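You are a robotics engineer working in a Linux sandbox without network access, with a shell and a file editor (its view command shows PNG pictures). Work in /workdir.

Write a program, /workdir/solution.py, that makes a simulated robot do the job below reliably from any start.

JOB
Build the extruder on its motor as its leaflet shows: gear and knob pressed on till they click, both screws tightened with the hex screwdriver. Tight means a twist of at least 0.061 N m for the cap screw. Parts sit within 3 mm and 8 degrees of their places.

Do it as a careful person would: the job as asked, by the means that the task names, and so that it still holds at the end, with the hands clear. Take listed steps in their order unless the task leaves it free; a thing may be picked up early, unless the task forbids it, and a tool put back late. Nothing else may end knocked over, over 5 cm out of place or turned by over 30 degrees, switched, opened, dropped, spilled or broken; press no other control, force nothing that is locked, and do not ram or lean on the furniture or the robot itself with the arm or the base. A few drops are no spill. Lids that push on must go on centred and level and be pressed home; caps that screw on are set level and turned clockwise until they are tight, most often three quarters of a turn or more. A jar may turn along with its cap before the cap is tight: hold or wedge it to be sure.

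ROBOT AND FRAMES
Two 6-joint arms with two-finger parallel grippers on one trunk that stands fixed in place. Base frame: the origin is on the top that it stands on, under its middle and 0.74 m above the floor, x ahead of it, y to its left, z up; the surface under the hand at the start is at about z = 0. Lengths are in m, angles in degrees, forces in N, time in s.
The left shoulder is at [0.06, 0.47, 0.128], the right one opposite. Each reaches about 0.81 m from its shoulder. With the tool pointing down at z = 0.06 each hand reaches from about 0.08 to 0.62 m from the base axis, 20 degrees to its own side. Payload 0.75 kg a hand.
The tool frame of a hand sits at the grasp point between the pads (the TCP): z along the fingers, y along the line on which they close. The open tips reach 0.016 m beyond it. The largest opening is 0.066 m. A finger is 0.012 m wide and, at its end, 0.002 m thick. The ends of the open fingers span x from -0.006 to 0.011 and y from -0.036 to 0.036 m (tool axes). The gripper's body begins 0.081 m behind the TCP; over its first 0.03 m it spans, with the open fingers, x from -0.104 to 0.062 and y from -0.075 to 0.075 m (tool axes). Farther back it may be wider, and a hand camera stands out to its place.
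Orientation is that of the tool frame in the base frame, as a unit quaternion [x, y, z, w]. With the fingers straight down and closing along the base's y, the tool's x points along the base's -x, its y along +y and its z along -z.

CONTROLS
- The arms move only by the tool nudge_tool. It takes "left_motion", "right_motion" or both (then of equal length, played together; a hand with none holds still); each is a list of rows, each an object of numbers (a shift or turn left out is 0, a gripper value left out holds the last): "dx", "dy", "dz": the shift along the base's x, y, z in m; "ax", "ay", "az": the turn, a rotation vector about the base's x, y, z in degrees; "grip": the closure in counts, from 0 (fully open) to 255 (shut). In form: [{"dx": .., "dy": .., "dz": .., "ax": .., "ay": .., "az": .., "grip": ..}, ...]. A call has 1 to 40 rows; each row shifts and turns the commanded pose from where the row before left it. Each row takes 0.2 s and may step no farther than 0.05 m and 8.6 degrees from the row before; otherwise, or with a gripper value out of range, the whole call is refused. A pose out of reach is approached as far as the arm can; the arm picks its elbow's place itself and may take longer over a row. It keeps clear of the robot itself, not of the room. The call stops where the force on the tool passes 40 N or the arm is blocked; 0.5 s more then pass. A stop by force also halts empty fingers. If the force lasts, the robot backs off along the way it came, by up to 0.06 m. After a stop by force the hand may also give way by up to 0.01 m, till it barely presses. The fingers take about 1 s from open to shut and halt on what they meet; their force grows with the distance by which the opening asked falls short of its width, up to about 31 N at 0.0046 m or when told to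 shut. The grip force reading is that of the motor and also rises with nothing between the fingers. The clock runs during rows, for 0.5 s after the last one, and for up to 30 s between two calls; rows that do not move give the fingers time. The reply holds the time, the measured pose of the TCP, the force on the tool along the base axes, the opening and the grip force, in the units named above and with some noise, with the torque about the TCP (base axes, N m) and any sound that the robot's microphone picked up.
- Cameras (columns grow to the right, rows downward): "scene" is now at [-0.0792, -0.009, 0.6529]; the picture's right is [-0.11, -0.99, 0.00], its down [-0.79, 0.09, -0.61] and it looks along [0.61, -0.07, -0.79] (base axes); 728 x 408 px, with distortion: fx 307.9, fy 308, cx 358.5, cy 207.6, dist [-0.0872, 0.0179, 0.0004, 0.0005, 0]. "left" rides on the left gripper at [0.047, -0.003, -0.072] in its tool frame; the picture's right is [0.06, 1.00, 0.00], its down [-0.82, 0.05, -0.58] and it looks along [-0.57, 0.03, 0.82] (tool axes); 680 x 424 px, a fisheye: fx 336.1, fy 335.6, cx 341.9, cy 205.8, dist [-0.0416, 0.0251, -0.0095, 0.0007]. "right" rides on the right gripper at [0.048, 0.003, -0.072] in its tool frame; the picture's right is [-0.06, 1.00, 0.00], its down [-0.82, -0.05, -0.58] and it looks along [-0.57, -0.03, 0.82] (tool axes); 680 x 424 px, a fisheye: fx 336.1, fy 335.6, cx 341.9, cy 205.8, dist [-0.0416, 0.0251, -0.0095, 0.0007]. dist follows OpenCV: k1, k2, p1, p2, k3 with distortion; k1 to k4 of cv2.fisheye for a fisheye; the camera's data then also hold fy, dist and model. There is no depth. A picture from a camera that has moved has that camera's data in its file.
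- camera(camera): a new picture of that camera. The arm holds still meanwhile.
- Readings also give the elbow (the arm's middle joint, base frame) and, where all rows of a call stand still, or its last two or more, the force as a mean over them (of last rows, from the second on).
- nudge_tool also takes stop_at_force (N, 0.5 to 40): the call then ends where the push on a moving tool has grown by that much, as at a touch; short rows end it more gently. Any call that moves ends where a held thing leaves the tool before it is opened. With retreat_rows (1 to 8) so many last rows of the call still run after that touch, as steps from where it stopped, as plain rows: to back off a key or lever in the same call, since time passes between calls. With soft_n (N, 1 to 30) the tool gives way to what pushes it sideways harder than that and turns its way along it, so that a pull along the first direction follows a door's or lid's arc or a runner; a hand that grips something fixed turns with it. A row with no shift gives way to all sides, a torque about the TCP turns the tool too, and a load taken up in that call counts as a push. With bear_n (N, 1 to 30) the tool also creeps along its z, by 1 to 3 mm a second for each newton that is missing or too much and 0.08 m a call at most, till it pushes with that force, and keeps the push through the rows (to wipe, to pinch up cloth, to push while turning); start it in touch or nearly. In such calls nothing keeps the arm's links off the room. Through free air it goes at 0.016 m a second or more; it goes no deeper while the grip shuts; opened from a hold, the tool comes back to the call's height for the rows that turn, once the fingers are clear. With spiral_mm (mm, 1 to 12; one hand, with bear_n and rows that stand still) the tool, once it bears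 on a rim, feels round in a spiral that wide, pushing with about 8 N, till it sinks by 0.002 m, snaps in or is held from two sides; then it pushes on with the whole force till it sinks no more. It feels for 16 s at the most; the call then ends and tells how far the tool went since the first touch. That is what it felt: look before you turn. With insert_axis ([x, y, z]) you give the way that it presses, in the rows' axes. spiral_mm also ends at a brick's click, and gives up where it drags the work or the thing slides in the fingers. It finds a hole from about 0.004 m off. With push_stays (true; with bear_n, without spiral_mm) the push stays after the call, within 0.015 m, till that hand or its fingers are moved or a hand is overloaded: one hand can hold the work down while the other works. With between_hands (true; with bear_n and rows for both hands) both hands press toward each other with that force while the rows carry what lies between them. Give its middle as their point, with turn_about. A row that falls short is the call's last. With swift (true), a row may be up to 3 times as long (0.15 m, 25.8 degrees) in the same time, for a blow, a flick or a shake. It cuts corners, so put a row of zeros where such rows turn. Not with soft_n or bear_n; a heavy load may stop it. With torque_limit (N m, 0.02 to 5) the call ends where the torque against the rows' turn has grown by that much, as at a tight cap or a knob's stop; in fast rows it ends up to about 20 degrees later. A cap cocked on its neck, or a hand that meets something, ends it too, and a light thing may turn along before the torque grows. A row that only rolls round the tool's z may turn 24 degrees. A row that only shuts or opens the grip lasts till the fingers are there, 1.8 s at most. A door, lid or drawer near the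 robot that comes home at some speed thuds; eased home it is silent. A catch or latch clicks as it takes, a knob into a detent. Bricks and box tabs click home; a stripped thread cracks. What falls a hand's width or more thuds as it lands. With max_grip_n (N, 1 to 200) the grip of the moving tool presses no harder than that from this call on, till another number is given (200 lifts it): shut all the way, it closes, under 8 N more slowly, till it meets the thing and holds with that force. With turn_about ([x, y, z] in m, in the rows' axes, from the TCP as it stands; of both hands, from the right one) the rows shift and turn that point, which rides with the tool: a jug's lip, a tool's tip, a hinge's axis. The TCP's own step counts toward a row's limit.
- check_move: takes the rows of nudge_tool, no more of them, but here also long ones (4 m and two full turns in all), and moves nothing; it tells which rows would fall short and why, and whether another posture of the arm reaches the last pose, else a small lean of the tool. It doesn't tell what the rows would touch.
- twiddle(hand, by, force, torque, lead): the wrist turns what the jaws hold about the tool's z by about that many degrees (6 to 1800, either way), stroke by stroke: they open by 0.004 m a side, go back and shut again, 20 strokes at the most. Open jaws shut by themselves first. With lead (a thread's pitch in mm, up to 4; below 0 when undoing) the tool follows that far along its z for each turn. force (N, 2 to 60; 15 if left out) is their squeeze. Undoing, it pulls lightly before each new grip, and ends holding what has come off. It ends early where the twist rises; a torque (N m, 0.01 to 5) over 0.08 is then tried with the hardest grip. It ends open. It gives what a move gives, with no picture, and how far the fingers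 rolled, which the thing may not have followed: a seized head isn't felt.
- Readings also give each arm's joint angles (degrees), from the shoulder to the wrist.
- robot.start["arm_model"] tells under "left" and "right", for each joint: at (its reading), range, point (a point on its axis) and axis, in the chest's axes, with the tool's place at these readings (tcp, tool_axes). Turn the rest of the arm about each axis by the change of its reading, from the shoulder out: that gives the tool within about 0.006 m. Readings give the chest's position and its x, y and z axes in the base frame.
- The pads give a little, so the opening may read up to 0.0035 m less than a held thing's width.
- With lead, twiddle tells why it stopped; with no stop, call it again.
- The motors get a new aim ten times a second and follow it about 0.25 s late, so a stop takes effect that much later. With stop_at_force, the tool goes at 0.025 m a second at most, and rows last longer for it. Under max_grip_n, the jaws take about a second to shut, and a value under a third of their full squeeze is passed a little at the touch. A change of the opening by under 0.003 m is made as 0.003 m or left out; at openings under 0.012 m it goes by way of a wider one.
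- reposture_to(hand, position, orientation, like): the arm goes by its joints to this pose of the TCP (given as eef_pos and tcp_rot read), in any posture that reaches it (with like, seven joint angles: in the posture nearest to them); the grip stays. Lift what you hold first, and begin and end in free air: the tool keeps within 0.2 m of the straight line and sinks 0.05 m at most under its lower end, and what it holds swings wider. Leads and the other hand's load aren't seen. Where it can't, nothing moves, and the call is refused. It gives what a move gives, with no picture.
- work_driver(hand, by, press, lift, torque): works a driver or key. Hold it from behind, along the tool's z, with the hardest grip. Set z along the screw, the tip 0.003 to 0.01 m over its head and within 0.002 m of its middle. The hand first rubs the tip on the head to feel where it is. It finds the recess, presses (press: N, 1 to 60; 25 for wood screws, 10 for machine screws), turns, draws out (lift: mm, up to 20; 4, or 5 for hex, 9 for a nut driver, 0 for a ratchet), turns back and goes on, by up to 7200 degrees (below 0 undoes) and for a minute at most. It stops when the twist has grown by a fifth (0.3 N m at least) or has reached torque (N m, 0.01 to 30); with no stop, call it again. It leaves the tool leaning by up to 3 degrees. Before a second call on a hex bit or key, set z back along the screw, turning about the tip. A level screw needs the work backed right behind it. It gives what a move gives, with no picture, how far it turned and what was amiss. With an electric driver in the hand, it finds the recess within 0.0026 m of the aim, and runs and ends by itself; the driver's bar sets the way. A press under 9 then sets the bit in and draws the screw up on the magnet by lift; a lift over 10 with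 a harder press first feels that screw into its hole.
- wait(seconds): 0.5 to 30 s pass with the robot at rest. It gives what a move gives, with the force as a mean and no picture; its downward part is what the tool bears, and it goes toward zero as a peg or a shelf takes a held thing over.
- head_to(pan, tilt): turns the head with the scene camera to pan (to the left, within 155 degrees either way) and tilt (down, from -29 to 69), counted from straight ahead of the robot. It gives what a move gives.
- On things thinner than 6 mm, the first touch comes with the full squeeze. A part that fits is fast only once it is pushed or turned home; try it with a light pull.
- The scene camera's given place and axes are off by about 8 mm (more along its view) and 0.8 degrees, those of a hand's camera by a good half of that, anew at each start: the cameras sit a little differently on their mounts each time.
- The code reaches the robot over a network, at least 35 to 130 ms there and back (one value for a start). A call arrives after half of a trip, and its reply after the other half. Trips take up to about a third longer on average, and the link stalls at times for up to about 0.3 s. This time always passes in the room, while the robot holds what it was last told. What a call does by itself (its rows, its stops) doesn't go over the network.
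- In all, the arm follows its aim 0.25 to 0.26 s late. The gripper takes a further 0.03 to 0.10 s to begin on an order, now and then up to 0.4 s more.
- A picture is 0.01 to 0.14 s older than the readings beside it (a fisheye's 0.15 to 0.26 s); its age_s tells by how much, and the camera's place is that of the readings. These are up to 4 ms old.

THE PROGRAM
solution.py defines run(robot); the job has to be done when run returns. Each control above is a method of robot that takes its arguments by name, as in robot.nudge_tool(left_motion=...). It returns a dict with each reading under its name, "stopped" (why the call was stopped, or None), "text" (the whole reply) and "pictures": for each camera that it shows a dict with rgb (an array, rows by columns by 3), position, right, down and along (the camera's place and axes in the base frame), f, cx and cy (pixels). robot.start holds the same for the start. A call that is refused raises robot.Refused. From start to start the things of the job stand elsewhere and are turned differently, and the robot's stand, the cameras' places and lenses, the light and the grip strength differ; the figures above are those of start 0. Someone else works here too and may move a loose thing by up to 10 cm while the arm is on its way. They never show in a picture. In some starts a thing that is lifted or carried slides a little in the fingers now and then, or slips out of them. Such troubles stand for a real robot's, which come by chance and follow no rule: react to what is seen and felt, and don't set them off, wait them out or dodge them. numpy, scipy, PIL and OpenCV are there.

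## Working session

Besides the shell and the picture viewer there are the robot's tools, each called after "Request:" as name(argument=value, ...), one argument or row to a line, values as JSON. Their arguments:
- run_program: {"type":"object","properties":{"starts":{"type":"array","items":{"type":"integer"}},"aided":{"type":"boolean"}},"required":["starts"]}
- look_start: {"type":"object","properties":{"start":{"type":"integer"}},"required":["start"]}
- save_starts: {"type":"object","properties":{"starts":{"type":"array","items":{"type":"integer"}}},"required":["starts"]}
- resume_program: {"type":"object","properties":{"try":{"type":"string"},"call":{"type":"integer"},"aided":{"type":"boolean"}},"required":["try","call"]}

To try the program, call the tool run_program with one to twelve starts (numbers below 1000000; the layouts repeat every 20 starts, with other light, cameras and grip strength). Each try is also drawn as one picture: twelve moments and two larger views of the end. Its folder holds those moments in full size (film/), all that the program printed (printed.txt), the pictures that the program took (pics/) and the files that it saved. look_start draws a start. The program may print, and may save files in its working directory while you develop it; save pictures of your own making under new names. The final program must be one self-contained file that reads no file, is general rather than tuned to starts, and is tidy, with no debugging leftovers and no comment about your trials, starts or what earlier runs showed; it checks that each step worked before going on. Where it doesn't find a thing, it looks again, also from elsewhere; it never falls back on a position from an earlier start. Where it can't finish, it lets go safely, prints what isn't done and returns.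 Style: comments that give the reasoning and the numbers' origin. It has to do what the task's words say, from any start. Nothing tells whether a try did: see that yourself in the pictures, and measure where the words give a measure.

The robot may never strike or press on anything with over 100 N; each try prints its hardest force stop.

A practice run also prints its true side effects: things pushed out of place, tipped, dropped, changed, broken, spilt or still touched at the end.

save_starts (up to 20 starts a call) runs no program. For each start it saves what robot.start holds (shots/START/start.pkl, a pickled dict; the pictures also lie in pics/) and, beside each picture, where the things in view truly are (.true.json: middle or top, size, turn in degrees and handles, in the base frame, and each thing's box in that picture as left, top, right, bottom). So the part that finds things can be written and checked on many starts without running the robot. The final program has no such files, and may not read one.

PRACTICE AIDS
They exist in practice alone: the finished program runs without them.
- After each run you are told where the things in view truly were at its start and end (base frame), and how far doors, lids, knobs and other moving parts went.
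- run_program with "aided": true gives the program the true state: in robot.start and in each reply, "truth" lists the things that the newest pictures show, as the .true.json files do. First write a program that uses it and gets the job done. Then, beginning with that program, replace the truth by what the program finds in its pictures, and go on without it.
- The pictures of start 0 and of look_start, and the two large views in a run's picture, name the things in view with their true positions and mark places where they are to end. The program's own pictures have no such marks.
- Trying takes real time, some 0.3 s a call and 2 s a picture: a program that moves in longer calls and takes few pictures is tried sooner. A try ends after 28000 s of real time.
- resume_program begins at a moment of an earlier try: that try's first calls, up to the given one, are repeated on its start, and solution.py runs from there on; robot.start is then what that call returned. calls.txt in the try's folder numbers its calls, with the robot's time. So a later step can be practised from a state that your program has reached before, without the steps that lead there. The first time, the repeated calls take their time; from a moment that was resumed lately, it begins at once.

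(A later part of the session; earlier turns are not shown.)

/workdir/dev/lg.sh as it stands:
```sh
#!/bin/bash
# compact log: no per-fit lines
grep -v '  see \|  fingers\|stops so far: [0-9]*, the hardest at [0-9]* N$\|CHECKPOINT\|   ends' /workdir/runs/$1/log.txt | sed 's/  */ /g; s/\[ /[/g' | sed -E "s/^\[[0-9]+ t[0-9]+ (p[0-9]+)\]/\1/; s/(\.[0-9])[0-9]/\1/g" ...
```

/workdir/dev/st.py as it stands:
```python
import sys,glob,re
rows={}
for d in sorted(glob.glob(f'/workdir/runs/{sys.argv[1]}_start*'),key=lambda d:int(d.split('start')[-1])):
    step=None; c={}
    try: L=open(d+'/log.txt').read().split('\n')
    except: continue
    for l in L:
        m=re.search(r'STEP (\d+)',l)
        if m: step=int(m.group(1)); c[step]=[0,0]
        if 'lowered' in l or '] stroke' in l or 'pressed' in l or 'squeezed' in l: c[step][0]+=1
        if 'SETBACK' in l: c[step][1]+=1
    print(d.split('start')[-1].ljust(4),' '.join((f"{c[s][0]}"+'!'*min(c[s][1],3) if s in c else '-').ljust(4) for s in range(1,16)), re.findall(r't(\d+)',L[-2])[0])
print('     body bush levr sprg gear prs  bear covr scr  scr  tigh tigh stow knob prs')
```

Request:
run_program(
  starts=[22,27,29,30,44,46],
)

```text
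start 22: the program ran to its end; ended at 1543 s after 956 calls; force stops 0; side effects: none; picture: runs/035_start22/film.png
truly, at the start (base frame, m): extruder body middle [0.206, 0.043, 0.011], turned 143.0 degrees; pivot bush middle [0.407, 0.047, 0.008], turned 16.0 degrees; tension lever middle [0.184, -0.112, 0.007], turned -13.0 degrees; idler bearing middle [0.398, -0.13, 0.004], turned -71.0 degrees; extruder cover middle [0.358, 0.253, 0.007], turned 175.0 degrees; pressure spring middle [0.45, -0.005, 0.005], turned 74.0 degrees; cap screw middle [0.395, -0.2, 0.022], turned 90.0 degrees; cap screw middle [0.395, -0.234, 0.022], turned 90.0 degrees; drive gear middle [0.343, 0.081, 0.007], turned 169.0 degrees; feed knob middle [0.42, -0.058, 0.007], turned 17.0 degrees; hex screwdriver middle [0.393, -0.281, 0.076], turned -90.0 degrees; spring rest middle [0.295, -0.27, 0.003], turned -90.0 degrees; spent cartridge middle [0.342, 0.336, 0.028], turned -78.0 degrees; extruder leaflet middle [0.609, 0.034, 0.133], turned -86.0 degrees; new cartridge middle [0.311, 0.433, 0.028], turned -155.0 degrees; fan hood middle [0.44, 0.43, 0.02], turned -96.0 degrees
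truly, at the end (base frame, m): extruder body middle [0.34, -0.03, 0.071], turned -90.0 degrees; tension lever middle [0.354, -0.025, 0.073], turned -90.0 degrees; idler bearing middle [0.341, -0.051, 0.076], turned -21.0 degrees; extruder cover middle [0.34, -0.03, 0.089], turned -89.0 degrees; cap screw middle [0.317, -0.053, 0.074], turned -88.0 degrees; cap screw middle [0.317, -0.006, 0.077], turned -179.0 degrees; spent cartridge middle [0.342, 0.336, 0.028], turned -78.0 degrees; new cartridge middle [0.311, 0.433, 0.028], turned -155.0 degrees; spring rest middle [0.295, -0.27, 0.003], turned -90.0 degrees; fan hood middle [0.44, 0.43, 0.02], turned -96.0 degrees; filter tub middle [0.33, 0.59, 0.033], turned -90.0 degrees; hex screwdriver middle [0.544, -0.328, 0.012], turned 44.0 degrees
Trying again to put in the lever: the lever slipped out of the fingers
Trying again to tighten a screw: the driver is not in its place
Trying again to tighten a screw: the fingers cannot get at the driver
Trying again to tighten a screw: there is no room to put the driver in
Trying again to tighten a screw: there is no room to put the driver in
Trying again to tighten a screw: there is no room to put the driver in
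Trying again to tighten a screw: there is no room to put the driver in
Trying again to tighten a screw: there is no room to put the driver in
Trying again to tighten a screw: there is no room to put the driver in
Trying again to tighten a screw: there is no room to put the driver in
Trying again to tighten a screw: there is no room to put the driver in
Trying again to tighten a screw: there is no room to put the driver in
Trying again to tighten a screw: there is no room to put the driver in
Giving up at step 11: could not tighten a screw.
sim 1543 s, 956 calls, 148 pictures, cpu 181 s

start 27: the program ran to its end; ended at 2254 s after 1390 calls; force stops 0; side effects: none; picture: runs/035_start27/film.png
truly, at the start (base frame, m): extruder body middle [0.338, 0.132, 0.011], turned 120.0 degrees; pivot bush middle [0.188, -0.122, 0.008], turned -179.0 degrees; tension lever middle [0.219, 0.036, 0.007], turned -18.0 degrees; idler bearing middle [0.231, -0.338, 0.004], turned -80.0 degrees; extruder cover middle [0.27, -0.17, 0.007], turned -101.0 degrees; pressure spring middle [0.48, -0.107, 0.005], turned 105.0 degrees; cap screw middle [0.395, -0.25, 0.022], turned 90.0 degrees; cap screw middle [0.395, -0.284, 0.022], turned 90.0 degrees; drive gear middle [0.463, -0.142, 0.007], turned -4.0 degrees; feed knob middle [0.342, -0.374, 0.007], turned 103.0 degrees; hex screwdriver middle [0.393, -0.331, 0.076], turned -90.0 degrees; spring rest middle [0.295, -0.32, 0.003], turned -90.0 degrees; spent cartridge middle [0.342, 0.285, 0.028], turned -78.0 degrees; extruder leaflet middle [0.621, -0.063, 0.133], turned -91.0 degrees; new cartridge middle [0.311, 0.383, 0.028], turned -155.0 degrees; fan hood middle [0.44, 0.38, 0.02], turned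 -96.0 degrees
truly, at the end (base frame, m): extruder body middle [0.169, -0.042, 0.011], turned 0.0 degrees; pivot bush middle [0.188, -0.122, 0.008], turned -179.0 degrees; tension lever middle [0.219, 0.036, 0.007], turned -18.0 degrees; idler bearing middle [0.231, -0.338, 0.004], turned -80.0 degrees; extruder cover middle [0.27, -0.17, 0.007], turned -101.0 degrees; pressure spring middle [0.48, -0.107, 0.005], turned 105.0 degrees; cap screw middle [0.395, -0.25, 0.022], turned 90.0 degrees; cap screw middle [0.395, -0.284, 0.022], turned 90.0 degrees; drive gear middle [0.463, -0.142, 0.007], turned -4.0 degrees; feed knob middle [0.342, -0.374, 0.007], turned 103.0 degrees; hex screwdriver middle [0.393, -0.331, 0.076], turned -90.0 degrees; new cartridge middle [0.311, 0.383, 0.028], turned -155.0 degrees; spent cartridge middle [0.342, 0.285, 0.028], turned -78.0 degrees; spring rest middle [0.295, -0.32, 0.003], turned -90.0 degrees; fan hood middle [0.44, 0.38, 0.02], turned -96.0 degrees; filter tub middle [0.33, 0.54, 0.033], turned -90.0 degrees
Trying again to put in the body: the body is not where it was
Trying again to put in the body: the body does not go in
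Trying again to put in the body: the body does not go in
Trying again to put in the body: the body does not go in
Trying again to put in the body: the body does not go in
Trying again to put in the body: the body does not go in
Trying again to put in the body: the body has turned in the fingers
Trying again to put in the body: the body has turned in the fingers
Trying again to put in the body: the body has turned too far in the fingers
Trying again to put in the body: the body does not go in
Trying again to put in the body: the body does not go in
Trying again to put in the body: the body does not go in
Giving up at step 1: could not put in the body.
sim 2254 s, 1390 calls, 173 pictures, cpu 302 s

start 29: the program ran to its end; ended at 2006 s after 1292 calls; force stops 0; side effects: none; picture: runs/035_start29/film.png
truly, at the start (base frame, m): extruder body middle [0.342, 0.231, 0.011], turned 127.0 degrees; pivot bush middle [0.423, 0.093, 0.008], turned 20.0 degrees; tension lever middle [0.213, 0.133, 0.007], turned -31.0 degrees; idler bearing middle [0.447, 0.011, 0.004], turned 24.0 degrees; extruder cover middle [0.348, 0.332, 0.007], turned -29.0 degrees; pressure spring middle [0.335, -0.089, 0.005], turned 57.0 degrees; cap screw middle [0.395, -0.1, 0.022], turned 90.0 degrees; cap screw middle [0.395, -0.134, 0.022], turned 90.0 degrees; drive gear middle [0.401, -0.252, 0.007], turned 77.0 degrees; feed knob middle [0.216, 0.009, 0.007], turned -139.0 degrees; hex screwdriver middle [0.393, -0.181, 0.076], turned -90.0 degrees; spring rest middle [0.295, -0.17, 0.003], turned -90.0 degrees; spent cartridge middle [0.342, 0.435, 0.028], turned -78.0 degrees; extruder leaflet middle [0.619, 0.19, 0.133], turned -92.0 degrees; new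 cartridge middle [0.311, 0.533, 0.028], turned -155.0 degrees
truly, at the end (base frame, m): extruder body middle [0.34, 0.07, 0.071], turned -89.0 degrees; tension lever middle [0.353, 0.075, 0.073], turned -88.0 degrees; idler bearing middle [0.341, 0.049, 0.075], turned -7.0 degrees; extruder cover middle [0.34, 0.069, 0.089], turned -89.0 degrees; cap screw middle [0.317, 0.047, 0.073], turned -167.0 degrees; cap screw middle [0.317, 0.093, 0.073], turned -161.0 degrees; feed knob middle [0.34, 0.07, 0.095], turned -20.0 degrees; hex screwdriver middle [0.398, -0.181, 0.076], turned -90.0 degrees; spent cartridge middle [0.342, 0.435, 0.028], turned -78.0 degrees; spring rest middle [0.295, -0.17, 0.003], turned -90.0 degrees; new cartridge middle [0.311, 0.533, 0.028], turned -155.0 degrees; fan hood middle [0.44, 0.53, 0.02], turned -96.0 degrees
Trying again to tighten a screw: the screw binds before its head is down
Built.
sim 2006 s, 1292 calls, 190 pictures, cpu 267 s

start 30: the program ran to its end; ended at 1658 s after 1071 calls; force stops 0; side effects: none; picture: runs/035_start30/film.png
truly, at the start (base frame, m): extruder body middle [0.207, 0.148, 0.011], turned 55.0 degrees; pivot bush middle [0.115, -0.057, 0.008], turned -48.0 degrees; tension lever middle [0.3, 0.153, 0.007], turned 102.0 degrees; idler bearing middle [0.196, -0.193, 0.004], turned 61.0 degrees; extruder cover middle [0.445, 0.13, 0.007], turned 92.0 degrees; pressure spring middle [0.446, -0.16, 0.005], turned -37.0 degrees; cap screw middle [0.395, -0.25, 0.022], turned 90.0 degrees; cap screw middle [0.395, -0.284, 0.022], turned 90.0 degrees; drive gear middle [0.272, -0.001, 0.007], turned -163.0 degrees; feed knob middle [0.454, -0.22, 0.007], turned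 157.0 degrees; spent cartridge middle [0.342, 0.286, 0.028], turned -78.0 degrees; new cartridge middle [0.311, 0.383, 0.028], turned -155.0 degrees; hex screwdriver middle [0.393, -0.331, 0.076], turned -90.0 degrees; fan hood middle [0.44, 0.38, 0.02], turned -96.0 degrees; spring rest middle [0.295, -0.32, 0.003], turned -90.0 degrees; extruder leaflet middle [0.601, -0.153, 0.133], turned -87.0 degrees
truly, at the end (base frame, m): extruder body middle [0.34, -0.08, 0.071], turned -90.0 degrees; tension lever middle [0.353, -0.075, 0.073], turned -89.0 degrees; idler bearing middle [0.341, -0.102, 0.075], turned -143.0 degrees; extruder cover middle [0.34, -0.08, 0.089], turned -90.0 degrees; pressure spring middle [0.345, -0.059, 0.072], turned -90.0 degrees; cap screw middle [0.317, -0.103, 0.073], turned 74.0 degrees; cap screw middle [0.317, -0.056, 0.073], turned -91.0 degrees; feed knob middle [0.34, -0.08, 0.095], turned 81.0 degrees; hex screwdriver middle [0.398, -0.328, 0.076], turned -90.0 degrees; new cartridge middle [0.311, 0.383, 0.028], turned -155.0 degrees; spent cartridge middle [0.342, 0.286, 0.028], turned -78.0 degrees; spring rest middle [0.295, -0.32, 0.003], turned -90.0 degrees; fan hood middle [0.44, 0.38, 0.02], turned -96.0 degrees; filter tub middle [0.33, 0.54, 0.033], turned -90.0 degrees
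Trying again to tighten a screw: the driver has slid in the fingers
Built.
sim 1658 s, 1071 calls, 170 pictures, cpu 192 s

start 44: the program ran to its end; ended at 1591 s after 1026 calls; force stops 0; side effects: none; picture: runs/035_start44/film.png
truly, at the start (base frame, m): extruder body middle [0.324, 0.141, 0.011], turned 174.0 degrees; pivot bush middle [0.074, -0.127, 0.008], turned 9.0 degrees; tension lever middle [0.39, 0.006, 0.007], turned -40.0 degrees; idler bearing middle [0.134, -0.334, 0.004], turned 63.0 degrees; extruder cover middle [0.152, 0.146, 0.007], turned 110.0 degrees; pressure spring middle [0.177, -0.295, 0.005], turned 156.0 degrees; cap screw middle [0.345, -0.2, 0.022], turned 90.0 degrees; cap screw middle [0.345, -0.234, 0.022], turned 90.0 degrees; drive gear middle [0.194, 0.081, 0.007], turned 159.0 degrees; feed knob middle [0.065, -0.239, 0.007], turned 37.0 degrees; hex screwdriver middle [0.343, -0.281, 0.076], turned -90.0 degrees; spring rest middle [0.245, -0.27, 0.003], turned -90.0 degrees; spent cartridge middle [0.292, 0.336, 0.028], turned -78.0 degrees; extruder leaflet middle [0.555, 0.049, 0.133], turned -88.0 degrees; new cartridge middle [0.261, 0.433, 0.028], turned -155.0 degrees; fan hood middle [0.39, 0.43, 0.02], turned -96.0 degrees
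truly, at the end (base frame, m): extruder body middle [0.29, -0.03, 0.071], turned -90.0 degrees; tension lever middle [0.303, -0.026, 0.073], turned -89.0 degrees; idler bearing middle [0.291, -0.052, 0.075], turned 125.0 degrees; extruder cover middle [0.291, -0.03, 0.089], turned -91.0 degrees; cap screw middle [0.267, -0.053, 0.073], turned -137.0 degrees; cap screw middle [0.267, -0.006, 0.073], turned -118.0 degrees; feed knob middle [0.29, -0.03, 0.095], turned -9.0 degrees; hex screwdriver middle [0.347, -0.279, 0.076], turned -90.0 degrees; spent cartridge middle [0.292, 0.336, 0.028], turned -78.0 degrees; new cartridge middle [0.261, 0.433, 0.028], turned -155.0 degrees; spring rest middle [0.245, -0.27, 0.003], turned -90.0 degrees; fan hood middle [0.39, 0.43, 0.02], turned -96.0 degrees; filter tub middle [0.28, 0.59, 0.033], turned -90.0 degrees
Trying again to put the driver back: the driver has turned in the fingers
Built.
sim 1591 s, 1026 calls, 143 pictures, cpu 131 s

start 46: the program ran to its end; ended at 2096 s after 1286 calls; force stops 0; side effects: none; picture: runs/035_start46/film.png
truly, at the start (base frame, m): extruder body middle [0.271, 0.151, 0.011], turned -93.0 degrees; pivot bush middle [0.21, -0.183, 0.008], turned -41.0 degrees; tension lever middle [0.137, 0.203, 0.007], turned 122.0 degrees; idler bearing middle [0.363, -0.08, 0.004], turned -64.0 degrees; extruder cover middle [0.468, 0.233, 0.007], turned 152.0 degrees; pressure spring middle [0.379, 0.034, 0.005], turned -168.0 degrees; cap screw middle [0.345, -0.15, 0.022], turned 90.0 degrees; cap screw middle [0.345, -0.184, 0.022], turned 90.0 degrees; drive gear middle [0.238, 0.009, 0.007], turned 7.0 degrees; feed knob middle [0.181, -0.059, 0.007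], turned -99.0 degrees; spent cartridge middle [0.292, 0.385, 0.028], turned -78.0 degrees; hex screwdriver middle [0.343, -0.231, 0.076], turned -90.0 degrees; fan hood middle [0.39, 0.48, 0.02], turned -96.0 degrees; new cartridge middle [0.261, 0.483, 0.028], turned -155.0 degrees; extruder leaflet middle [0.538, -0.104, 0.133], turned -92.0 degrees; spring rest middle [0.245, -0.22, 0.003], turned -90.0 degrees
truly, at the end (base frame, m): extruder body middle [0.29, 0.02, 0.071], turned -90.0 degrees; tension lever middle [0.303, 0.024, 0.073], turned -90.0 degrees; idler bearing middle [0.29, -0.002, 0.075], turned -3.0 degrees; extruder cover middle [0.29, 0.02, 0.089], turned -90.0 degrees; cap screw middle [0.267, -0.003, 0.073], turned 133.0 degrees; cap screw middle [0.267, 0.044, 0.073], turned -77.0 degrees; feed knob middle [0.29, 0.02, 0.095], turned -81.0 degrees; hex screwdriver middle [0.345, -0.232, 0.076], turned -90.0 degrees; spent cartridge middle [0.292, 0.385, 0.028], turned -78.0 degrees; new cartridge middle [0.261, 0.483, 0.028], turned -155.0 degrees; spring rest middle [0.245, -0.22, 0.003], turned -90.0 degrees; fan hood middle [0.39, 0.48, 0.02], turned -96.0 degrees; filter tub middle [0.28, 0.64, 0.033], turned -90.0 degrees
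Trying again to tighten a screw: the bit does not find the recess
Built.
sim 2096 s, 1286 calls, 177 pictures, cpu 212 s
```

```bash
cd /workdir; python3 dev/st.py 035; dev/lg.sh 035_start27 170 | sed -n 1,90p
```

```text
22   1    1    1!   1    1    1    1    2    2    1    13!!! -    -    -    -    1540
27   89!!! -    -    -    -    -    -    -    -    -    -    -    -    -    -    2248
29   1    1    1    2    1    1    4    2    2    1    11!  14   3    1    1    2002
30   1    1    1    1    1    1    1    1    2    1    11!  9    1    1    1    1654
44   1    1    1    1    1    1    1    2    5    1    8    7    2!   1    1    1588
46   1    2    1    2    1    1    1    1    5    1    17!  8    2    1    1    2090
     body bush levr sprg gear prs  bear covr scr  scr  tigh tigh stow knob prs
p0 STEP 0 find the motor
p1 fixture motor [0.7 0.7 0.4 0.4 0.3 0.3 ] 8
p1 fixture holder [0.8 0.4 0.2 0.2 0.1 0.0] 8
p9 eye [0.8 9.6 -1.2 0.0 0.3 1.0] motor [323.6 -84.4 -0.0 0.0 -0.1 -1.5] holder [370.3 -332.4 -0. 0. -0. -2.1]
p9 STEP 1 put in the body
p11 lead body (0, 0, 0) 0.7 0.9
p11 PLAN body right 7.5 best put 0.5 lean 36.0 tilt 0.0
p11 GRAB left 0.6 (0, 0, 0) from top 4.0 tilt 4.0
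p12 SETBACK put in the body the body is not where it was
p13 lead body (0, 0, 0) 0.8 0.9
p13 PLAN body left 12.7 best put 0.4 lean 36.0 tilt 0.0
p13 GRAB left 0.6 (0, 0, 0) from top 4.0 tilt 4.0
p14 settled 1 [-0.0 0.3 -0.2 ]
p16 took body [0.1 0.7 1.4 -0.1 0.0 0.4] width 11.8
p17 held [-0.2 -0.0 -6.1 0.1 0.0 0.0] 11.8
p17 DOWN 0.4 [170. -40. 0.] tilt 0.0 fall 0.0 hand 4.0
p18 lower 1.7 lag 2.3 push 8.2
p19 lead body (0, 0, 0) 0.5 0.9
p19 PLAN body right 0.6 best put 0.4 lean 0.0 tilt 0.0
p20 settled 2 [-0.9 -0.2 -0.3]
p22 took body [0.6 0.3 0.9 0.5 -0.1 0.1] width 58.2
p23 held [-0.3 -0.0 -8.3 -0.2 -0.0 0.3] 58.2
p24 settled 4 [-0.0 0.2 -1.2 ]
p25 grip [-0.1 -0.0 -8.6 -0.4 -0.0 0.3] doubt [0.5 0.4 0.6 0.4 0.4 0.3]
p25 settled 6 [0.3 -0.4 1.2]
p25 lower 34.9 lag 2.9 push 5.5
p25 lowered [0.8 0.1 34.9 0.1 -0.2 -0.3 ]
p26 grip [-0.0 -0.0 -8.7 -0.5 -3.0 0.3] doubt [0.4 0.3 0.6 0.3 0.5 0.2]
p26 settled 3 [-0.5 0.0 0.3]
p26 lower 36.1 lag 1.8 push 6.4
p26 lowered [-0.1 0.2 36.1 -0.1 -0.1 -0.0]
p27 grip [0.1 -0.0 -8.8 -0.5 -4.3 0.2] doubt [0.3 0.3 0.6 0.3 0.5 0.2]
p27 settled 2 [0.2 0.4 0.3]
p27 lower 33.9 lag 2.9 push 4.2
p27 lowered [1.7 1.5 33.9 0.2 -0.3 -0.0]
p28 grip [0.4 -0.0 -8.9 -0.5 -8.4 0.0] doubt [0.4 0.4 0.6 0.3 0.5 0.2]
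p28 settled 9 [0.1 0.6 0.1]
p28 lower 36.2 lag 2.2 push 5.6
p28 lowered [-0.8 0.1 36.2 0.0 -0.0 -0.0]
p29 grip [0.7 -0.0 -9.0 -0.4 -10.2 -0. ] doubt [0.3 0.3 0.6 0.3 0.5 0.2]
p29 settled 1 [-0.1 -0.3 -1.0]
p29 lower 36.2 lag 3.4 push 6.4
p29 lowered [0.4 0.4 36.2 -0. -0.1 -0.0]
p30 grip [0.8 -0.0 -9.0 -0.4 -11.0 -0.0] doubt [0.3 0.3 0.6 0.3 0.5 0.2]
p30 settled 1 [-0.0 -0.1 0.0]
p30 lower 36.1 lag 2.2 push 5.8
p30 lowered [0.4 0.5 36.1 0.1 -0.1 -0.1]
p31 grip [1. -0.0 -9.1 -0.4 -12.1 -0.1] doubt [0.3 0.3 0.6 0.3 0.5 0.2]
p31 settled 2 [0.1 0.5 0.3 ]
p31 lower 33.2 lag 2.2 push 4.9
p31 lowered [0.1 1.0 33.2 0.1 -0.3 0.1]
p32 grip [1.3 -0.0 -9.2 -0.4 -17.9 -0.1 ] doubt [0.3 0.3 0.6 0.3 0.6 0.2]
p32 settled 3 [-0.4 -0.3 0.5]
p32 lower 36.1 lag 1.6 push 6.8
p32 lowered [1.7 0.1 36.0 0.2 -0.3 -0.1]
p33 grip [1.5 -0.0 -9.3 -0.3 -19.5 -0.1 ] doubt [0.3 0.3 0.6 0.3 0.6 0.2]
p33 settled 3 [-0.5 0.1 0.0]
p33 lower 35.5 lag 1.6 push 6.6
p33 lowered [-1.8 0.6 35.5 -0.0 0.1 0.2]
p34 grip [1.8 -0.0 -9.3 -0.3 -22.2 -0.1 ] doubt [0.2 0.3 0.6 0.3 0.5 0.2]
p34 settled 12 [-0.5 0.3 0.8]
p34 lower 36.8 lag 2.1 push 5.4
p34 lowered [-0.6 0.5 36.8 -0.0 -0.0 -0.1]
p34 DOWN 2.7 [170. -40. 0.] tilt 0.0 fall 4.0 hand 22.0
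p35 lower 0.2 lag 3.2 push 1.6
p35 SETBACK put in the body the body does not go in
p36 lead body (0, 0, 0) 0.6 0.9
p36 PLAN body right 0.4 best put 0.4 lean 0.0 tilt 0.0
p37 settled 2 [-0.3 0.1 -0.4]
p39 took body [0.9 -0.0 0.1 0.1 -0.4 0.0] width 58.0
p40 held [-0.4 0.0 -8.1 -0.0 0.5 0.0] 58.0
p41 settled 4 [-0.6 0.3 0.3 ]
p42 grip [-0.5 0. -8.1 -0.1 0.7 0.0] doubt [0.4 0.2 0.5 0.3 0.3 0.3 ]
p42 settled 7 [0.1 -0.4 0.3]
p42 lower 35.8 lag 1.6 push 7.2
p42 lowered [0.7 0.4 35.8 0.3 -0.2 -0.4]
p43 grip [-0.5 -0. -8.1 -0.1 -1.5 0.0] doubt [0.3 0.2 0.5 0.3 0.5 0.2]
p43 settled 1 [0.5 -0.2 -0.8]
p43 lower 36.4 lag 3.3 push 5.7
p43 lowered [1.0 0.5 36.4 0.1 -0.3 -0.6]
p44 grip [-0.4 -0.0 -8.1 -0.1 -3.0 0.0] doubt [0.3 0.2 0.5 0.3 0.5 0.2]
p44 settled 4 [-0.0 -0.5 -0.4]
p44 lower 35.9 lag 2.4 push 8.0
p44 lowered [0.8 0.5 35.9 0.2 -0.1 -0.4]
p45 grip [-0.3 -0.0 -8.1 -0.1 -5.4 0.0] doubt [0.3 0.2 0.5 0.3 0.5 0.2]
p45 settled 9 [-0.0 0.0 1.0]
p45 lower 34.9 lag 3.1 push 6.2
p45 lowered [0.1 1.9 34.9 0.4 -0.2 -0.2]
p46 grip [-0.2 -0.0 -8.2 -0.0 -9.1 0.0] doubt [0.3 0.2 0.6 0.3 0.5 0.2]
p46 settled 2 [0.3 -0.4 0.7 ]
```

```bash
cd /workdir/dev; cat show.py; grep -n "fingers\|ends\|see motor\|see body" ../runs/035_start27/log.txt | head -60 | cut -c1-150
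```

```text
from lib import *
SH=dict(motor=MOTOR,body=BODY,bush=BUSH,lever=LEVER,spring=SPRING,gear=GEAR,bearing=BEARING,cover=COVER,screw=SCREW,knob=KNOB,driver=DRIVER,holder=HOLDER)
def shots(run):
    log,S=pickle.load(open(f'/workdir/runs/{run}/log.pkl','rb')); return runpics(run),S
def view_of(P,s):
    v=View(loadpic(P[s['pic']-1])); v.free=np.unpackbits(s['free'])[:v.free.size].reshape(v.free.shape); return v
if __name__=='__main__':
    P,S=shots(sys.argv[1]); ims=[]
    for a in sys.argv[2:]:
        n,name,k=(a.split(':')+['',''])[:3]; k=int(k or 2); ss=[s for s in S if s['pic']==int(n)]
        if not ss: ims.append(label(draw(View(loadpic(P[int(n)-1])),[],k=k,size=360//k,centre=(340,170)),a)); continue
        last={s['name']:s for s in ss}; v=view_of(P,ss[0]); m=[s for s in last.values() if s['name']==name] or ss[-1:]
        c=v.project(moved(m[0]['fit'],SH[m[0]['name']].middle))
        ims.append(label(draw(v,[(SH[s['name']],s['fit']) for s in m+[s for s in last.values() if s is not m[0]]],k=k,size=360//k,centre=np.clip(c,0,v.size)),f"{n} {m[0]['name']} {m[0]['score']:.2f}"))
    grid(ims,min(len(ims),3))
3:[  5 t8 p1]    see motor 0.30 691 m 0.00 [ -8.11 -12.95 -47.1   -1.92   0.84  -1.39] 0.9s
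4:[  5 t8 p1]    see motor 0.30 713 m 0.00 [-33.65   3.85  10.62  -0.95   0.89  -0.63] 0.9s
5:[  5 t8 p1]    see motor 0.27 748 m 0.00 [-17.02 -16.17  -7.5   -0.5    0.62  -0.76] 0.9s
6:[  5 t8 p1]    see motor 0.30 727 m 0.00 [-33.36   3.86   9.72  -0.93   1.08  -0.7 ] 0.9s
7:[  5 t8 p1]    see motor 0.79 814 m 0.00 [13.21 -4.56 -5.6  -0.08  0.44 -0.33] 1.1s
8:[  5 t8 p1]    see motor 0.45 809 m 0.00 [13.27 -4.53 -3.71 -0.18 -0.09 -0.64] 1.1s
9:[  5 t8 p1]    see motor 0.74 800 m 0.00 [12.99 -4.54 -5.34  0.06  0.39 -0.38] 1.1s
10:[  5 t8 p1]    see motor 0.46 792 m 0.00 [13.37 -4.59 -3.97 -0.15 -0.01 -0.45] 1.1s
21:[  9 t26 p2]    fingers 0.96 [-5.82  0.43  3.39  0.21  0.01  0.26]
22:[  9 t26 p2]    see motor 0.55 697 m 0.00 [-20.66  -8.61   5.72  -3.58   2.85   1.93] 1.5s
23:[  9 t26 p2]    ends [0.3478492108407933, 0.1135949016403473]
24:[ 13 t32 p3]    fingers 0.96 [-0.   -0.    0.03 -0.    0.03  0.02]
25:[ 13 t32 p3]    see motor 0.80 652 m 0.00 [ 2.04 -2.58  4.98 -0.96  2.27 -1.33] 0.1s
26:[ 13 t32 p3]    ends [0.7015668760694279, 0.20967626709109888]
27:[ 17 t38 p4]    fingers 0.94 [-0.05  0.01  0.08  0.05  0.06  0.03]
28:[ 17 t38 p4]    see motor 0.50 850 m 0.00 [ 4.09  0.49 -0.53  0.03  0.39  0.26] 0.1s
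29:[ 17 t38 p4]    ends [0.5001887417103592, 0.14794835888165858]
30:[ 21 t43 p5]    fingers 0.96 [-0.01  0.   -0.02  0.04  0.04  0.01]
31:[ 21 t43 p5]    see motor 0.76 814 m 0.00 [ 3.45 -1.28  0.57  0.07  1.   -0.31] 0.2s
32:[ 21 t43 p5]    ends [0.8233595938506504, 0.1764312145719452]
33:[ 26 t52 p6]    fingers 0.95 [-3.76 -1.31 13.11  0.01  0.23 -0.25]
34:[ 26 t52 p6]    see motor 0.57 839 m 0.00 [  8.09 -17.17  -0.43   1.09  -3.75  -3.11] 1.2s
35:[ 26 t52 p6]    ends [0.3544192013380753, 0.17742695035125122]
36:[ 30 t59 p7]    fingers 0.93 [-0.    0.02  0.04  0.05  0.07  0.02]
37:[ 30 t59 p7]    see motor 0.50 728 m 0.00 [-3.23 -0.45 -0.73 -1.6  -0.25 -0.19] 0.1s
38:[ 30 t59 p7]    ends [0.2516427513462453, 0.06295931530365888]
39:[ 34 t68 p8]    fingers 0.96 [-0.02  0.02 -0.04  0.    0.06  0.01]
40:[ 34 t68 p8]    see motor 0.47 805 m 0.00 [ 0.94  7.86  0.07  1.15  0.16 -0.47] 0.1s
41:[ 38 t74 p9]    fingers 0.93 [-0.02 -0.01  0.02 -0.02  0.04 -0.02]
42:[ 38 t74 p9]    see motor 0.37 861 m 0.00 [ 6.17 -0.67  2.37  0.08  0.22  0.01] 0.1s
43:[ 38 t74 p9]    see motor 0.78 814 m 0.00 [19.05  7.92 -5.24 -0.14  0.2   1.82] 0.3s
48:[ 46 t85 p11]    see body 0.76 371 m 1.04 [  -4.21    0.25    0.82   -0.34    0.09 -152.22] 2.1s
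50:[ 46 t85 p11]    see body 0.76 371 m 0.95 [-0.05 -0.    0.79  0.01  0.29 -0.  ] 0.2s
53:[ 50 t92 p12]    see body 0.03 319 m -0.99 [-0.15 -0.44 -0.39  0.02 -0.02  0.02] 0.1s
55:[ 55 t98 p13]    see body 0.81 338 m 1.03 [  -1.66   -5.32   -1.59    0.11   -0.15 -149.4 ] 2.2s
57:[ 55 t98 p13]    see body 0.81 339 m 0.94 [-0.1  -0.08 -1.26  0.07 -0.03  0.12] 0.2s
60:[ 59 t105 p14]    see body 0.80 326 m 0.96 [-0.32  0.74  0.77 -0.04  0.54  0.24] 0.1s
62:[ 63 t110 p15]    see body 0.75 349 m 0.96 [-0.12  0.52  0.38  0.01  0.29  0.12] 0.1s
63:[ 66 t113 p16]    see body 0.75 342 m 0.95 [0.07 0.05 0.08 0.   0.26 0.09] 0.2s
65:[ 70 t117 p17]    see body 0.74 326 m 0.38 [-0.09 -0.31  0.27 -0.18  0.41 -0.25] 0.2s
66:[ 70 t117 p17]    see body 0.74 326 m 0.38 [-0.09 -0.31  0.28 -0.17  0.43 -0.26] 0.4s
67:[ 70 t117 p17]    see body 0.74 326 m 0.38 [-0.09 -0.32  0.26 -0.21  0.45 -0.27] 5.5s
70:[ 73 t130 p18]    see body 0.72 326 m 0.38 [-0.   -0.04 -0.03  0.09 -0.08 -0.01] 0.1s
72:[ 86 t152 p19]    see body 0.56 365 m 0.98 [ -2.8    0.61   2.02   0.17   0.28 150.26] 2.3s
74:[ 86 t152 p19]    see body 0.56 365 m 0.94 [-0.03 -0.02  1.85 -0.16  0.2  -0.02] 0.2s
76:[ 90 t160 p20]    see body 0.64 398 m 0.92 [-2.34  1.99  1.07 -0.98  0.18 -0.35] 0.1s
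78:[ 95 t167 p21]    see body 0.65 396 m 0.95 [ 0.87  0.26  0.81 -0.77  0.26 -0.12] 0.1s
79:[ 98 t171 p22]    see body 0.65 352 m 0.95 [ 1.05  0.04  1.59 -0.64  0.2  -0.23] 0.1s
81:[102 t175 p23]    see body 0.67 393 m 0.38 [ 0.63 -0.39  1.98 -0.86  0.39 -0.45] 0.3s
82:[102 t175 p23]    see body 0.67 393 m 0.38 [ 0.64 -0.4   2.   -0.9   0.39 -0.45] 0.4s
83:[102 t175 p23]    see body 0.67 392 m 0.38 [ 0.64 -0.42  2.02 -0.94  0.41 -0.43] 2.9s
85:[106 t190 p24]    see body 0.69 392 m 0.38 [-1.09  0.18  1.54  0.91  0.21  0.03] 0.2s
86:[106 t190 p24]    see motor 0.70 391 m 0.00 [ 3.51  1.    0.67  0.11  0.71 -0.13] 0.1s
88:[113 t201 p25]    see body 0.69 392 m 0.38 [-1.01  0.17  1.49  0.69  0.06  0.11] 0.2s
89:[113 t201 p25]    see motor 0.33 382 m 0.00 [-0.18  0.31  0.11 -0.01  0.07 -0.02] 0.0s
94:[126 t221 p26]    see body 0.70 396 m 0.39 [-0.47  0.24  2.78  0.39 -3.18  0.47] 0.3s
95:[126 t221 p26]    see motor 0.72 379 m 0.00 [ 1.79  0.43  0.37 -0.03  0.3  -0.1 ] 0.1s
100:[135 t234 p27]    see body 0.74 396 m 0.39 [-0.77  0.25  1.98  0.3  -1.44  0.49] 0.3s
101:[135 t234 p27]    see motor 0.72 367 m 0.00 [ 1.1   0.4   0.62  0.04  0.6  -0.02] 0.1s
106:[144 t246 p28]    see body 0.77 398 m 0.40 [-0.34  0.22  3.3  -0.14 -4.42  0.58] 0.3s
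```

```bash
cd /workdir/dev; python3 show.py 035_start27 2:motor:1 4:motor:1 6:motor:1 9:motor:1 25:body:1 26:motor:1
```

```text
(no output)
```

View /workdir/dev/a.png

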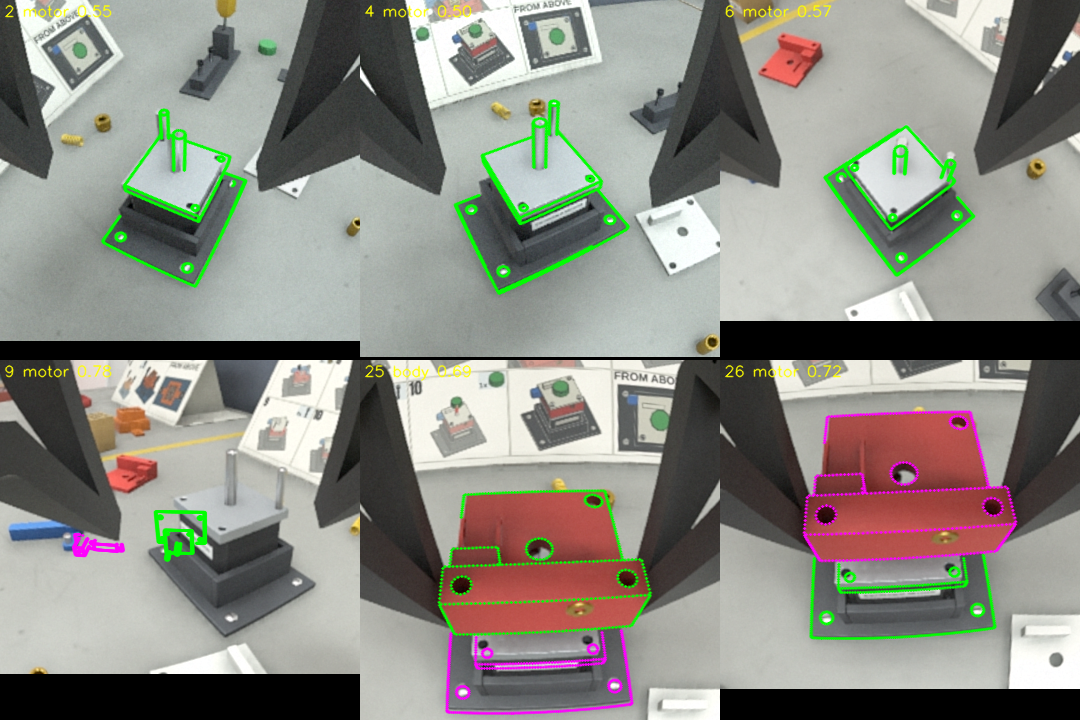

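```bash
cd /workdir; for d in runs/033_* runs/035_*; do echo -n "$d: "; awk '/STEP 1/{exit} /see motor/ && !/ p1\]/{for(i=1;i<=NF;i++) if($i=="motor") printf "%s ", $(i+1)}' $d/log.txt; echo; done; dev/lg.sh 035_start22 170 | awk '/STEP 11/{f=1} f' | sed -n 1,110p
```

```text
runs/033_start20: 0.75 0.80 0.73 0.78 0.65 0.68 0.68 0.72 0.78 
runs/033_start21: 0.57 0.50 0.61 0.37 0.69 0.70 0.77 0.80 0.83 
runs/033_start22: 0.65 0.78 0.70 0.72 0.66 0.74 0.75 0.72 0.82 
runs/033_start23: 0.74 0.77 0.74 0.82 0.73 0.76 0.75 0.77 0.85 
runs/033_start25: 0.77 0.81 0.76 0.81 0.66 0.78 0.76 0.78 0.84 
runs/033_start27: 0.71 0.78 0.72 0.76 0.60 0.74 0.42 0.34 0.78 
runs/033_start29: 0.65 0.72 0.72 0.80 0.73 0.75 0.76 0.76 0.83 
runs/033_start30: 0.58 0.75 0.69 0.77 0.69 0.72 0.77 0.76 0.82 
runs/033_start31: 0.74 0.70 0.77 0.79 0.68 0.78 0.78 0.75 0.80 
runs/033_start34: 0.76 0.81 0.79 0.81 0.64 0.72 0.70 0.74 0.76 
runs/033_start37: 0.72 0.77 0.72 0.75 0.74 0.76 0.79 0.78 0.82 
runs/033_start44: 0.74 0.82 0.82 0.80 0.64 0.69 0.68 0.72 0.81 
runs/035_start22: 0.66 0.78 0.69 0.72 0.64 0.74 0.75 0.73 0.82 
runs/035_start27: 0.55 0.80 0.50 0.76 0.57 0.50 0.47 0.37 0.78 
runs/035_start29: 0.68 0.72 0.71 0.79 0.72 0.73 0.76 0.76 0.83 
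runs/035_start30: 0.72 0.80 0.72 0.77 0.70 0.73 0.77 0.77 0.82 
runs/035_start44: 0.74 0.82 0.81 0.77 0.64 0.67 0.70 0.74 0.81 
runs/035_start46: 0.61 0.63 0.70 0.71 0.61 0.72 0.78 0.70 0.82 
p110 STEP 11 tighten a screw
p111 WIELD 0.0 right
p112 settled 3 [-0.5 -0.8 0.2]
p114 took driver [0.7 -0.1 0.2 0.1 -0.0 -0.6] width 23.3
p115 held [0.0 0.1 -14.4 -0.1 -0.4 0.0] 23.3
p117 landed 6 [0.6 0.7 3.4] lead [-0.0 0. 0.1 0.0 0.0 0. ]
p117 touched [0.9 1.7 3.2] [-2.4 -4.1 9.0]
p118 landed 3 [0.0 -0.0 0.4] lead [-0.1 0. 0.2 0.0 -0.0 0. ]
p118 feel [-0.2 0.1 -2.7] -0.0 11.7
p118 stroke 0 miss 0 axis 0.3 bit [0.1 -0.2 -2.4] z -1.0
p119 landed 2 [0.0 -0.0 -0.2] lead [-0.0 0. 0.2 0.0 -0.0 0. ]
p119 feel [-0. -0.1 -2.6] 0.0 7.7
p119 stroke 1 miss 0 axis 0.4 bit [0. 0.4 -2.7] z -1.8
p120 landed 1 [0.3 -0.4 2.5] lead [-0.0 0. 0.2 0.0 -0.0 0. ]
p120 feel [0.2 -0.2 2.3] -0.0 10.1
p120 feel [-0.1 -0.2 0.8] 0.0 8.6
p120 feel [-0.0 -0.2 0.7] 0.0 9.1
p120 feel [-0.1 -0.1 0.6] -0.0 8.2
p120 feel [-0.1 0.1 0.6] 0.0 8.5
p120 feel [-0.0 -0.0 0.4] 0.0 6.6
p120 stroke 2 miss 1 axis 1.7 bit [-0.0 -0.1 0.3] z -1.7
p121 landed 2 [0.6 -0.2 1.2] lead [-0.0 0. 0.3 0.1 -0.1 0. ]
p121 feel [0.9 -0. 0.1] -0.0 11.0
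p121 feel [0.7 -0.1 0.1] 0.0 9.8
p121 feel [0.6 -0.2 0.0] 0.0 8.8
p121 feel [0.4 -0.6 0.2] 0.0 10.5
p121 feel [0.2 -0.5 0.2] 0.0 11.1
p121 feel [-0.2 -0.7 0.1] 0.0 6.8
p121 stroke 3 miss 2 axis 1.6 bit [-0.4 -0.7 -0.0] z -1.6
p122 landed 3 [0.1 -0.5 2.1] lead [-0.0 0. 0.2 0.0 -0.0 0. ]
p122 feel [1.9 0.7 1.9] 0.0 16.2
p122 feel [2.3 0.3 1.8] 0.0 12.0
p122 feel [2.4 -0.3 1.8] 0.0 10.2
p122 feel [2.2 -0.9 1.7] 0.0 10.2
p122 feel [1.9 -1.2 1.7 ] -0.0 9.3
p122 feel [1.3 -1.8 1.6] -0.0 8.8
p122 stroke 4 miss 3 axis 1.1 bit [0.9 -2.0 1.5] z -1.7
p123 landed 2 [0.5 0.2 2.5] lead [0.0 0. 0.1 0.0 -0.0 0. ]
p123 feel [0.7 0.4 1.5] 0.0 8.2
p123 feel [0.9 0.2 1.6] 0.0 12.1
p123 feel [1.0 0.0 1.5] 0.0 9.0
p123 feel [0.9 0. 1.5] 0.0 9.9
p123 feel [0.8 0.0 1.5] 0.0 8.8
p123 feel [0.7 -0.1 -0.2] 0.0 9.9
p123 stroke 5 miss 4 axis 0.2 bit [0.5 -0.2 -0.2] z -1.7
p124 landed 1 [-0.2 -0.2 2.1] lead [0.0 0. 0.1 0.0 -0.0 0. ]
p124 feel [0.0 0.1 -0.3] -0.0 10.4
p124 feel [0.2 0.0 -0.3] 0.0 12.6
p124 feel [0.2 0.0 -0.3] 0.0 6.1
p124 feel [0.4 0.1 -0.4] -0.0 7.0
p124 feel [0.4 0.1 -0.4] 0.0 6.5
p124 feel [0.5 0.1 -0.5] 0.0 11.8
p124 stroke 6 miss 5 axis 0.5 bit [0.3 -0.0 -0.5] z -1.8
p125 landed 1 [0.3 0.3 2.7] lead [0.0 0. 0.1 0.0 -0.0 0. ]
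p125 feel [0.1 0.3 1.2 ] -0.0 9.3
p125 feel [0.1 0.4 1.2] 0.0 8.2
p125 feel [0.2 0.2 1.1] 0.0 9.0
p125 feel [0.4 -0.0 1.0] 0.0 7.6
p125 feel [0.5 -0.1 0.9] 0.0 8.5
p125 feel [0.5 -0.2 0.9] 0.0 12.2
p125 stroke 7 miss 6 axis 0.3 bit [0.5 -0.1 0.8] z -1.8
p126 landed 1 [0.4 -0.0 1.3] lead [0.0 0. 0.1 0.0 -0.0 0. ]
p126 feel [0.5 0.6 1.1] 0.0 14.9
p126 feel [0.6 0.5 1.1] -0.0 10.7
p126 feel [0.8 0.0 1.0] 0.0 8.5
p126 feel [0.9 -0.1 1.0] 0.0 10.6
p126 feel [1.0 -0.2 0.9] 0.0 8.9
p126 feel [0.8 -0.2 0.9] 0.0 11.2
p126 stroke 8 miss 7 axis 0.3 bit [0.6 -0.2 0.8] z -1.9
p127 landed 2 [-0.2 0.5 2.0] lead [-0.0 0. 0. 0.0 0.0 0. ]
p127 feel [0.3 0.9 0.7 ] -0.0 11.9
p127 feel [0.7 0.8 -1.1] 0.0 7.0
p127 feel [0.9 0.2 -1.1] 0.0 12.6
p127 feel [1.2 0.1 -1.2 ] 0.0 10.8
p127 feel [0.9 -0.3 -1.1] 0.0 5.4
p127 feel [0.8 -0.8 -1.2] 0.0 11.4
p127 stroke 9 miss 8 axis 0.4 bit [0.6 -1.0 -1.2] z -1.9
p128 landed 6 [-0.5 0.7 5.1] lead [-0.0 0. -0.1 0.0 0.1 0. ]
p128 feel [-0.7 1.2 4.9 ] -0.0 12.6
p128 feel [-0.5 1.1 4.9] 0.0 9.2
p128 feel [-0.4 1.2 4.7 ] -0.0 10.3
p128 feel [-0.1 0.9 4.5] 0.0 12.8
p128 feel [0.1 0.8 4.6] -0.0 10.8
p128 feel [0.1 0.6 4.6] 0.0 10.8
p128 stroke 10 miss 9 axis 1.0 bit [0.1 0.4 4.5] z -1.9
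p129 landed 3 [0.6 0.2 3.4] lead [-0.0 0. -0.2 0.0 0.3 0. ]
p129 feel [1.0 0.7 3.3] 0.0 11.9
p129 feel [1.3 0.2 3.3] -0.0 13.6
p129 feel [1.1 -0.1 3.2] 0.0 9.7
p129 feel [1.0 -0.7 3.2] 0.0 14.2
p129 feel [0.7 -1.0 3.1] -0.0 11.7
p129 feel [0.3 -1.2 3.1] 0.0 13.1
p129 stroke 11 miss 10 axis 1.1 bit [-0.0 -1.2 3.2] z -2.0
p130 settled 1 [-0.6 0.3 -1.1]
p131 grip [2.1 0.3 -11.0 -0.0 0.5 0.3] doubt [0.7 0.4 0.5 0.2 0.4 0.3]
p131 settled 9 [0.0 0.5 -0.2]
p131 lower -2.0 lag -0.5 push 1.7
p131 lowered [-4.2 1.4 3.9 0.1 0.6 -0.1]
p131 ! nudge_tool None | heard: thud
p132 placed driver [0. 0. 0. 0. 0. 0.] False
p133 placed driver [0. 0. 0. 0. 0. 0.] False
p134 placed driver [0. 0. 0. 0. 0. 0.] False
p135 placed driver [0. 0. 0. 0. 0. 0.] False
p135 SETBACK tighten a screw the driver is not in its place
p141 lead driver (0, 0, 0) 0.0 0.1
p141 lead driver (90, 0, 0) 0.3 0.9
p143 lead driver (0, 0, 0) 0.0 0.0
p143 lead driver (90, 0, 0) 0.2 0.5
p146 lead driver (0, 0, 0) 0.0 0.0
p146 lead driver (90, 0, 0) 0.2 0.6
```

```bash
cd /workdir/dev; python3 show.py 035_start22 118:driver:3 120:driver:3 128:driver:3 130:driver:2 131:driver:2 132:driver:1; grep -n "see driver\|SLID" ../runs/035_start22/log.txt | awk -F'[] ]' '1' | sed 's/  */ /g' | sed -n 1,40p | cut -c1-120
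```

```text
444:[654 t1060 p111] see driver 0.48 299 m 0.76 [-1.22 -0.52 2. 1.26 -1.9 0.44] 0.5s
447:[658 t1065 p112] see driver 0.45 199 m 0.77 [-0.51 -0.19 2.13 -0.13 0.26 0.04] 0.1s
450:[664 t1074 p113] see driver 0.46 242 m 0.77 [-0.42 -0.14 1.8 -0.05 0.1 -0.08] 0.1s
451:[668 t1080 p114] see driver 0.65 267 m 0.87 [-0.09 -0.02 0.34 0.03 0. -0.47] 0.1s
453:[672 t1085 p115] see driver 0.54 310 m 0.34 [ 0.2 0.78 1.04 0.48 -0.39 -0.37] 1.1s
454:[672 t1085 p115] see driver 0.54 310 m 0.34 [-0.1 0.65 0.99 0.41 -0.2 -0.45] 7.5s
455:[672 t1085 p115] see driver 0.54 310 m 0.34 [-2.18 -0.32 0.84 -0.06 0.81 -0.48] 8.8s
457:[675 t1106 p116] see driver 0.60 310 m 0.27 [-0.18 -0.52 0.96 -0.21 0.03 -0.55] 0.7s
463:[680 t1112 p117] see driver 0.59 307 m 0.27 [ 1.82 1.27 -2.68 0.71 -0.98 -0.12] 0.7s
471:[692 t1128 p118] see driver 0.59 306 m 0.30 [-0.28 -0.27 0.67 -0.13 0.16 -0.07] 0.4s
480:[703 t1148 p119] see driver 0.59 306 m 0.28 [ 0.18 0.07 0.55 0.04 -0.06 -0.08] 0.4s
489:[713 t1167 p120] see driver 0.60 304 m 0.27 [ 1.36 0.92 -2.85 0.54 -0.83 -0.06] 0.4s
503:[726 t1181 p121] see driver 0.57 305 m 0.28 [-0.52 0.19 -2.8 0.14 0.28 -0.03] 0.3s
517:[740 t1197 p122] see driver 0.56 301 m 0.28 [-1.45 -0.03 -2.77 0.06 0.71 -0.08] 0.4s
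531:[755 t1215 p123] see driver 0.57 299 m 0.27 [-1.99 -1.14 -2.62 -0.71 1.01 -0.06] 0.4s
545:[769 t1231 p124] see driver 0.57 300 m 0.27 [-0.51 -0.42 -2.59 -0.24 -0.01 -0.09] 0.4s
559:[782 t1245 p125] see driver 0.57 300 m 0.27 [-0.12 -0.1 -2.61 -0. -0.3 -0.06] 0.4s
573:[795 t1260 p126] see driver 0.58 302 m 0.27 [ 0.11 -0.14 -2.53 -0.02 -0.42 -0.04] 0.5s
587:[808 t1274 p127] see driver 0.57 302 m 0.27 [-0.15 -0.45 -2.48 -0.21 -0.29 -0.02] 0.5s
601:[822 t1291 p128] see driver 0.58 299 m 0.27 [ 0.37 0.62 -5.64 0.48 -0.57 -0.06] 0.5s
615:[840 t1313 p129] see driver 0.59 296 m 0.27 [-0.89 -0.01 -5.54 0.15 0.08 -0.02] 0.4s
629:[854 t1334 p130] see driver 0.49 296 m 0.29 [ 0.12 -0.21 -7.93 -0.4 0.51 0. ] 0.4s
632:[858 t1338 p131] see driver 0.49 278 m 0.29 [ 0.91 0.14 -7.51 -0.27 0.21 0.03] 0.4s
640:[884 t1378 p132] see driver 0.03 253 m -0.72 [ 9.79 -2.61 7.84 3.82 6.65 -7.71] 0.5s
643:[888 t1382 p133] see driver 0.06 247 m -0.52 [ 5.73 4.08 1.55 13.02 -4.45 -6.46] 0.4s
646:[892 t1389 p134] see driver 0.29 278 m -0.86 [ 3.77 7.72 0.14 9.5 4.81 -6.44] 0.4s
649:[896 t1398 p135] see driver 0.03 277 m -0.90 [ 4.16 -6.05 5.49 -12.99 -4.71 -30.81] 0.4s
653:[901 t1407 p136] see driver 0.06 355 m -0.11 [ 34.62 1.08 -5.23 18.58 -10.25 18.06] 4.3s
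655:[905 t1417 p137] see driver 0.18 122 m -0.40 [ -7.01 33.14 -32.88 19.17 15.85 -29.58] 3.2s
657:[909 t1429 p138] see driver 0.06 341 m -0.47 [ 14.13 -16.91 17.83 -25.72 14.65 26.49] 4.5s
658:[921 t1451 p141] see driver 0.07 91 m -0.52 [-45.63 -1.26 -6.13 0. -0.06 -25.55] 0.8s
660:[921 t1451 p141] see driver 0.31 329 m 0.84 [ 66.89 -177.9 1.5 0.06 -1.03 -136.96] 2.7s
662:[930 t1468 p143] see driver 0.00 0 m 0.00 [-59.25 -17.21 24.31 0. 0. -7.76] 0.4s
664:[930 t1468 p143] see driver 0.24 309 m -0.00 [106.89 -93.19 1.89 -1.22 -1.46 -90.25] 3.3s
666:[943 t1492 p146] see driver 0.02 217 m -0.24 [-11.41 -24.17 -8.21 0.02 -0. -21.27] 1.6s
668:[943 t1492 p146] see driver 0.21 291 m 0.23 [-99.8 -99.04 -12.25 4.91 -2.53 89.18] 21.3s
670:[952 t1528 p148] see driver 0.09 106 m -0.28 [-43.02 -2.85 -9.82 0. -0.06 13.53] 1.1s
672:[952 t1528 p148] see driver 0.34 324 m 0.83 [ 66.51 -177.8 1.44 -0.04 -1.37 -137.11] 3.1s
674:[952 t1528 p148] see driver 0.34 325 m 0.82 [ 0.02 0.05 1.5 -1.04 -0.33 0.03] 0.2s
```

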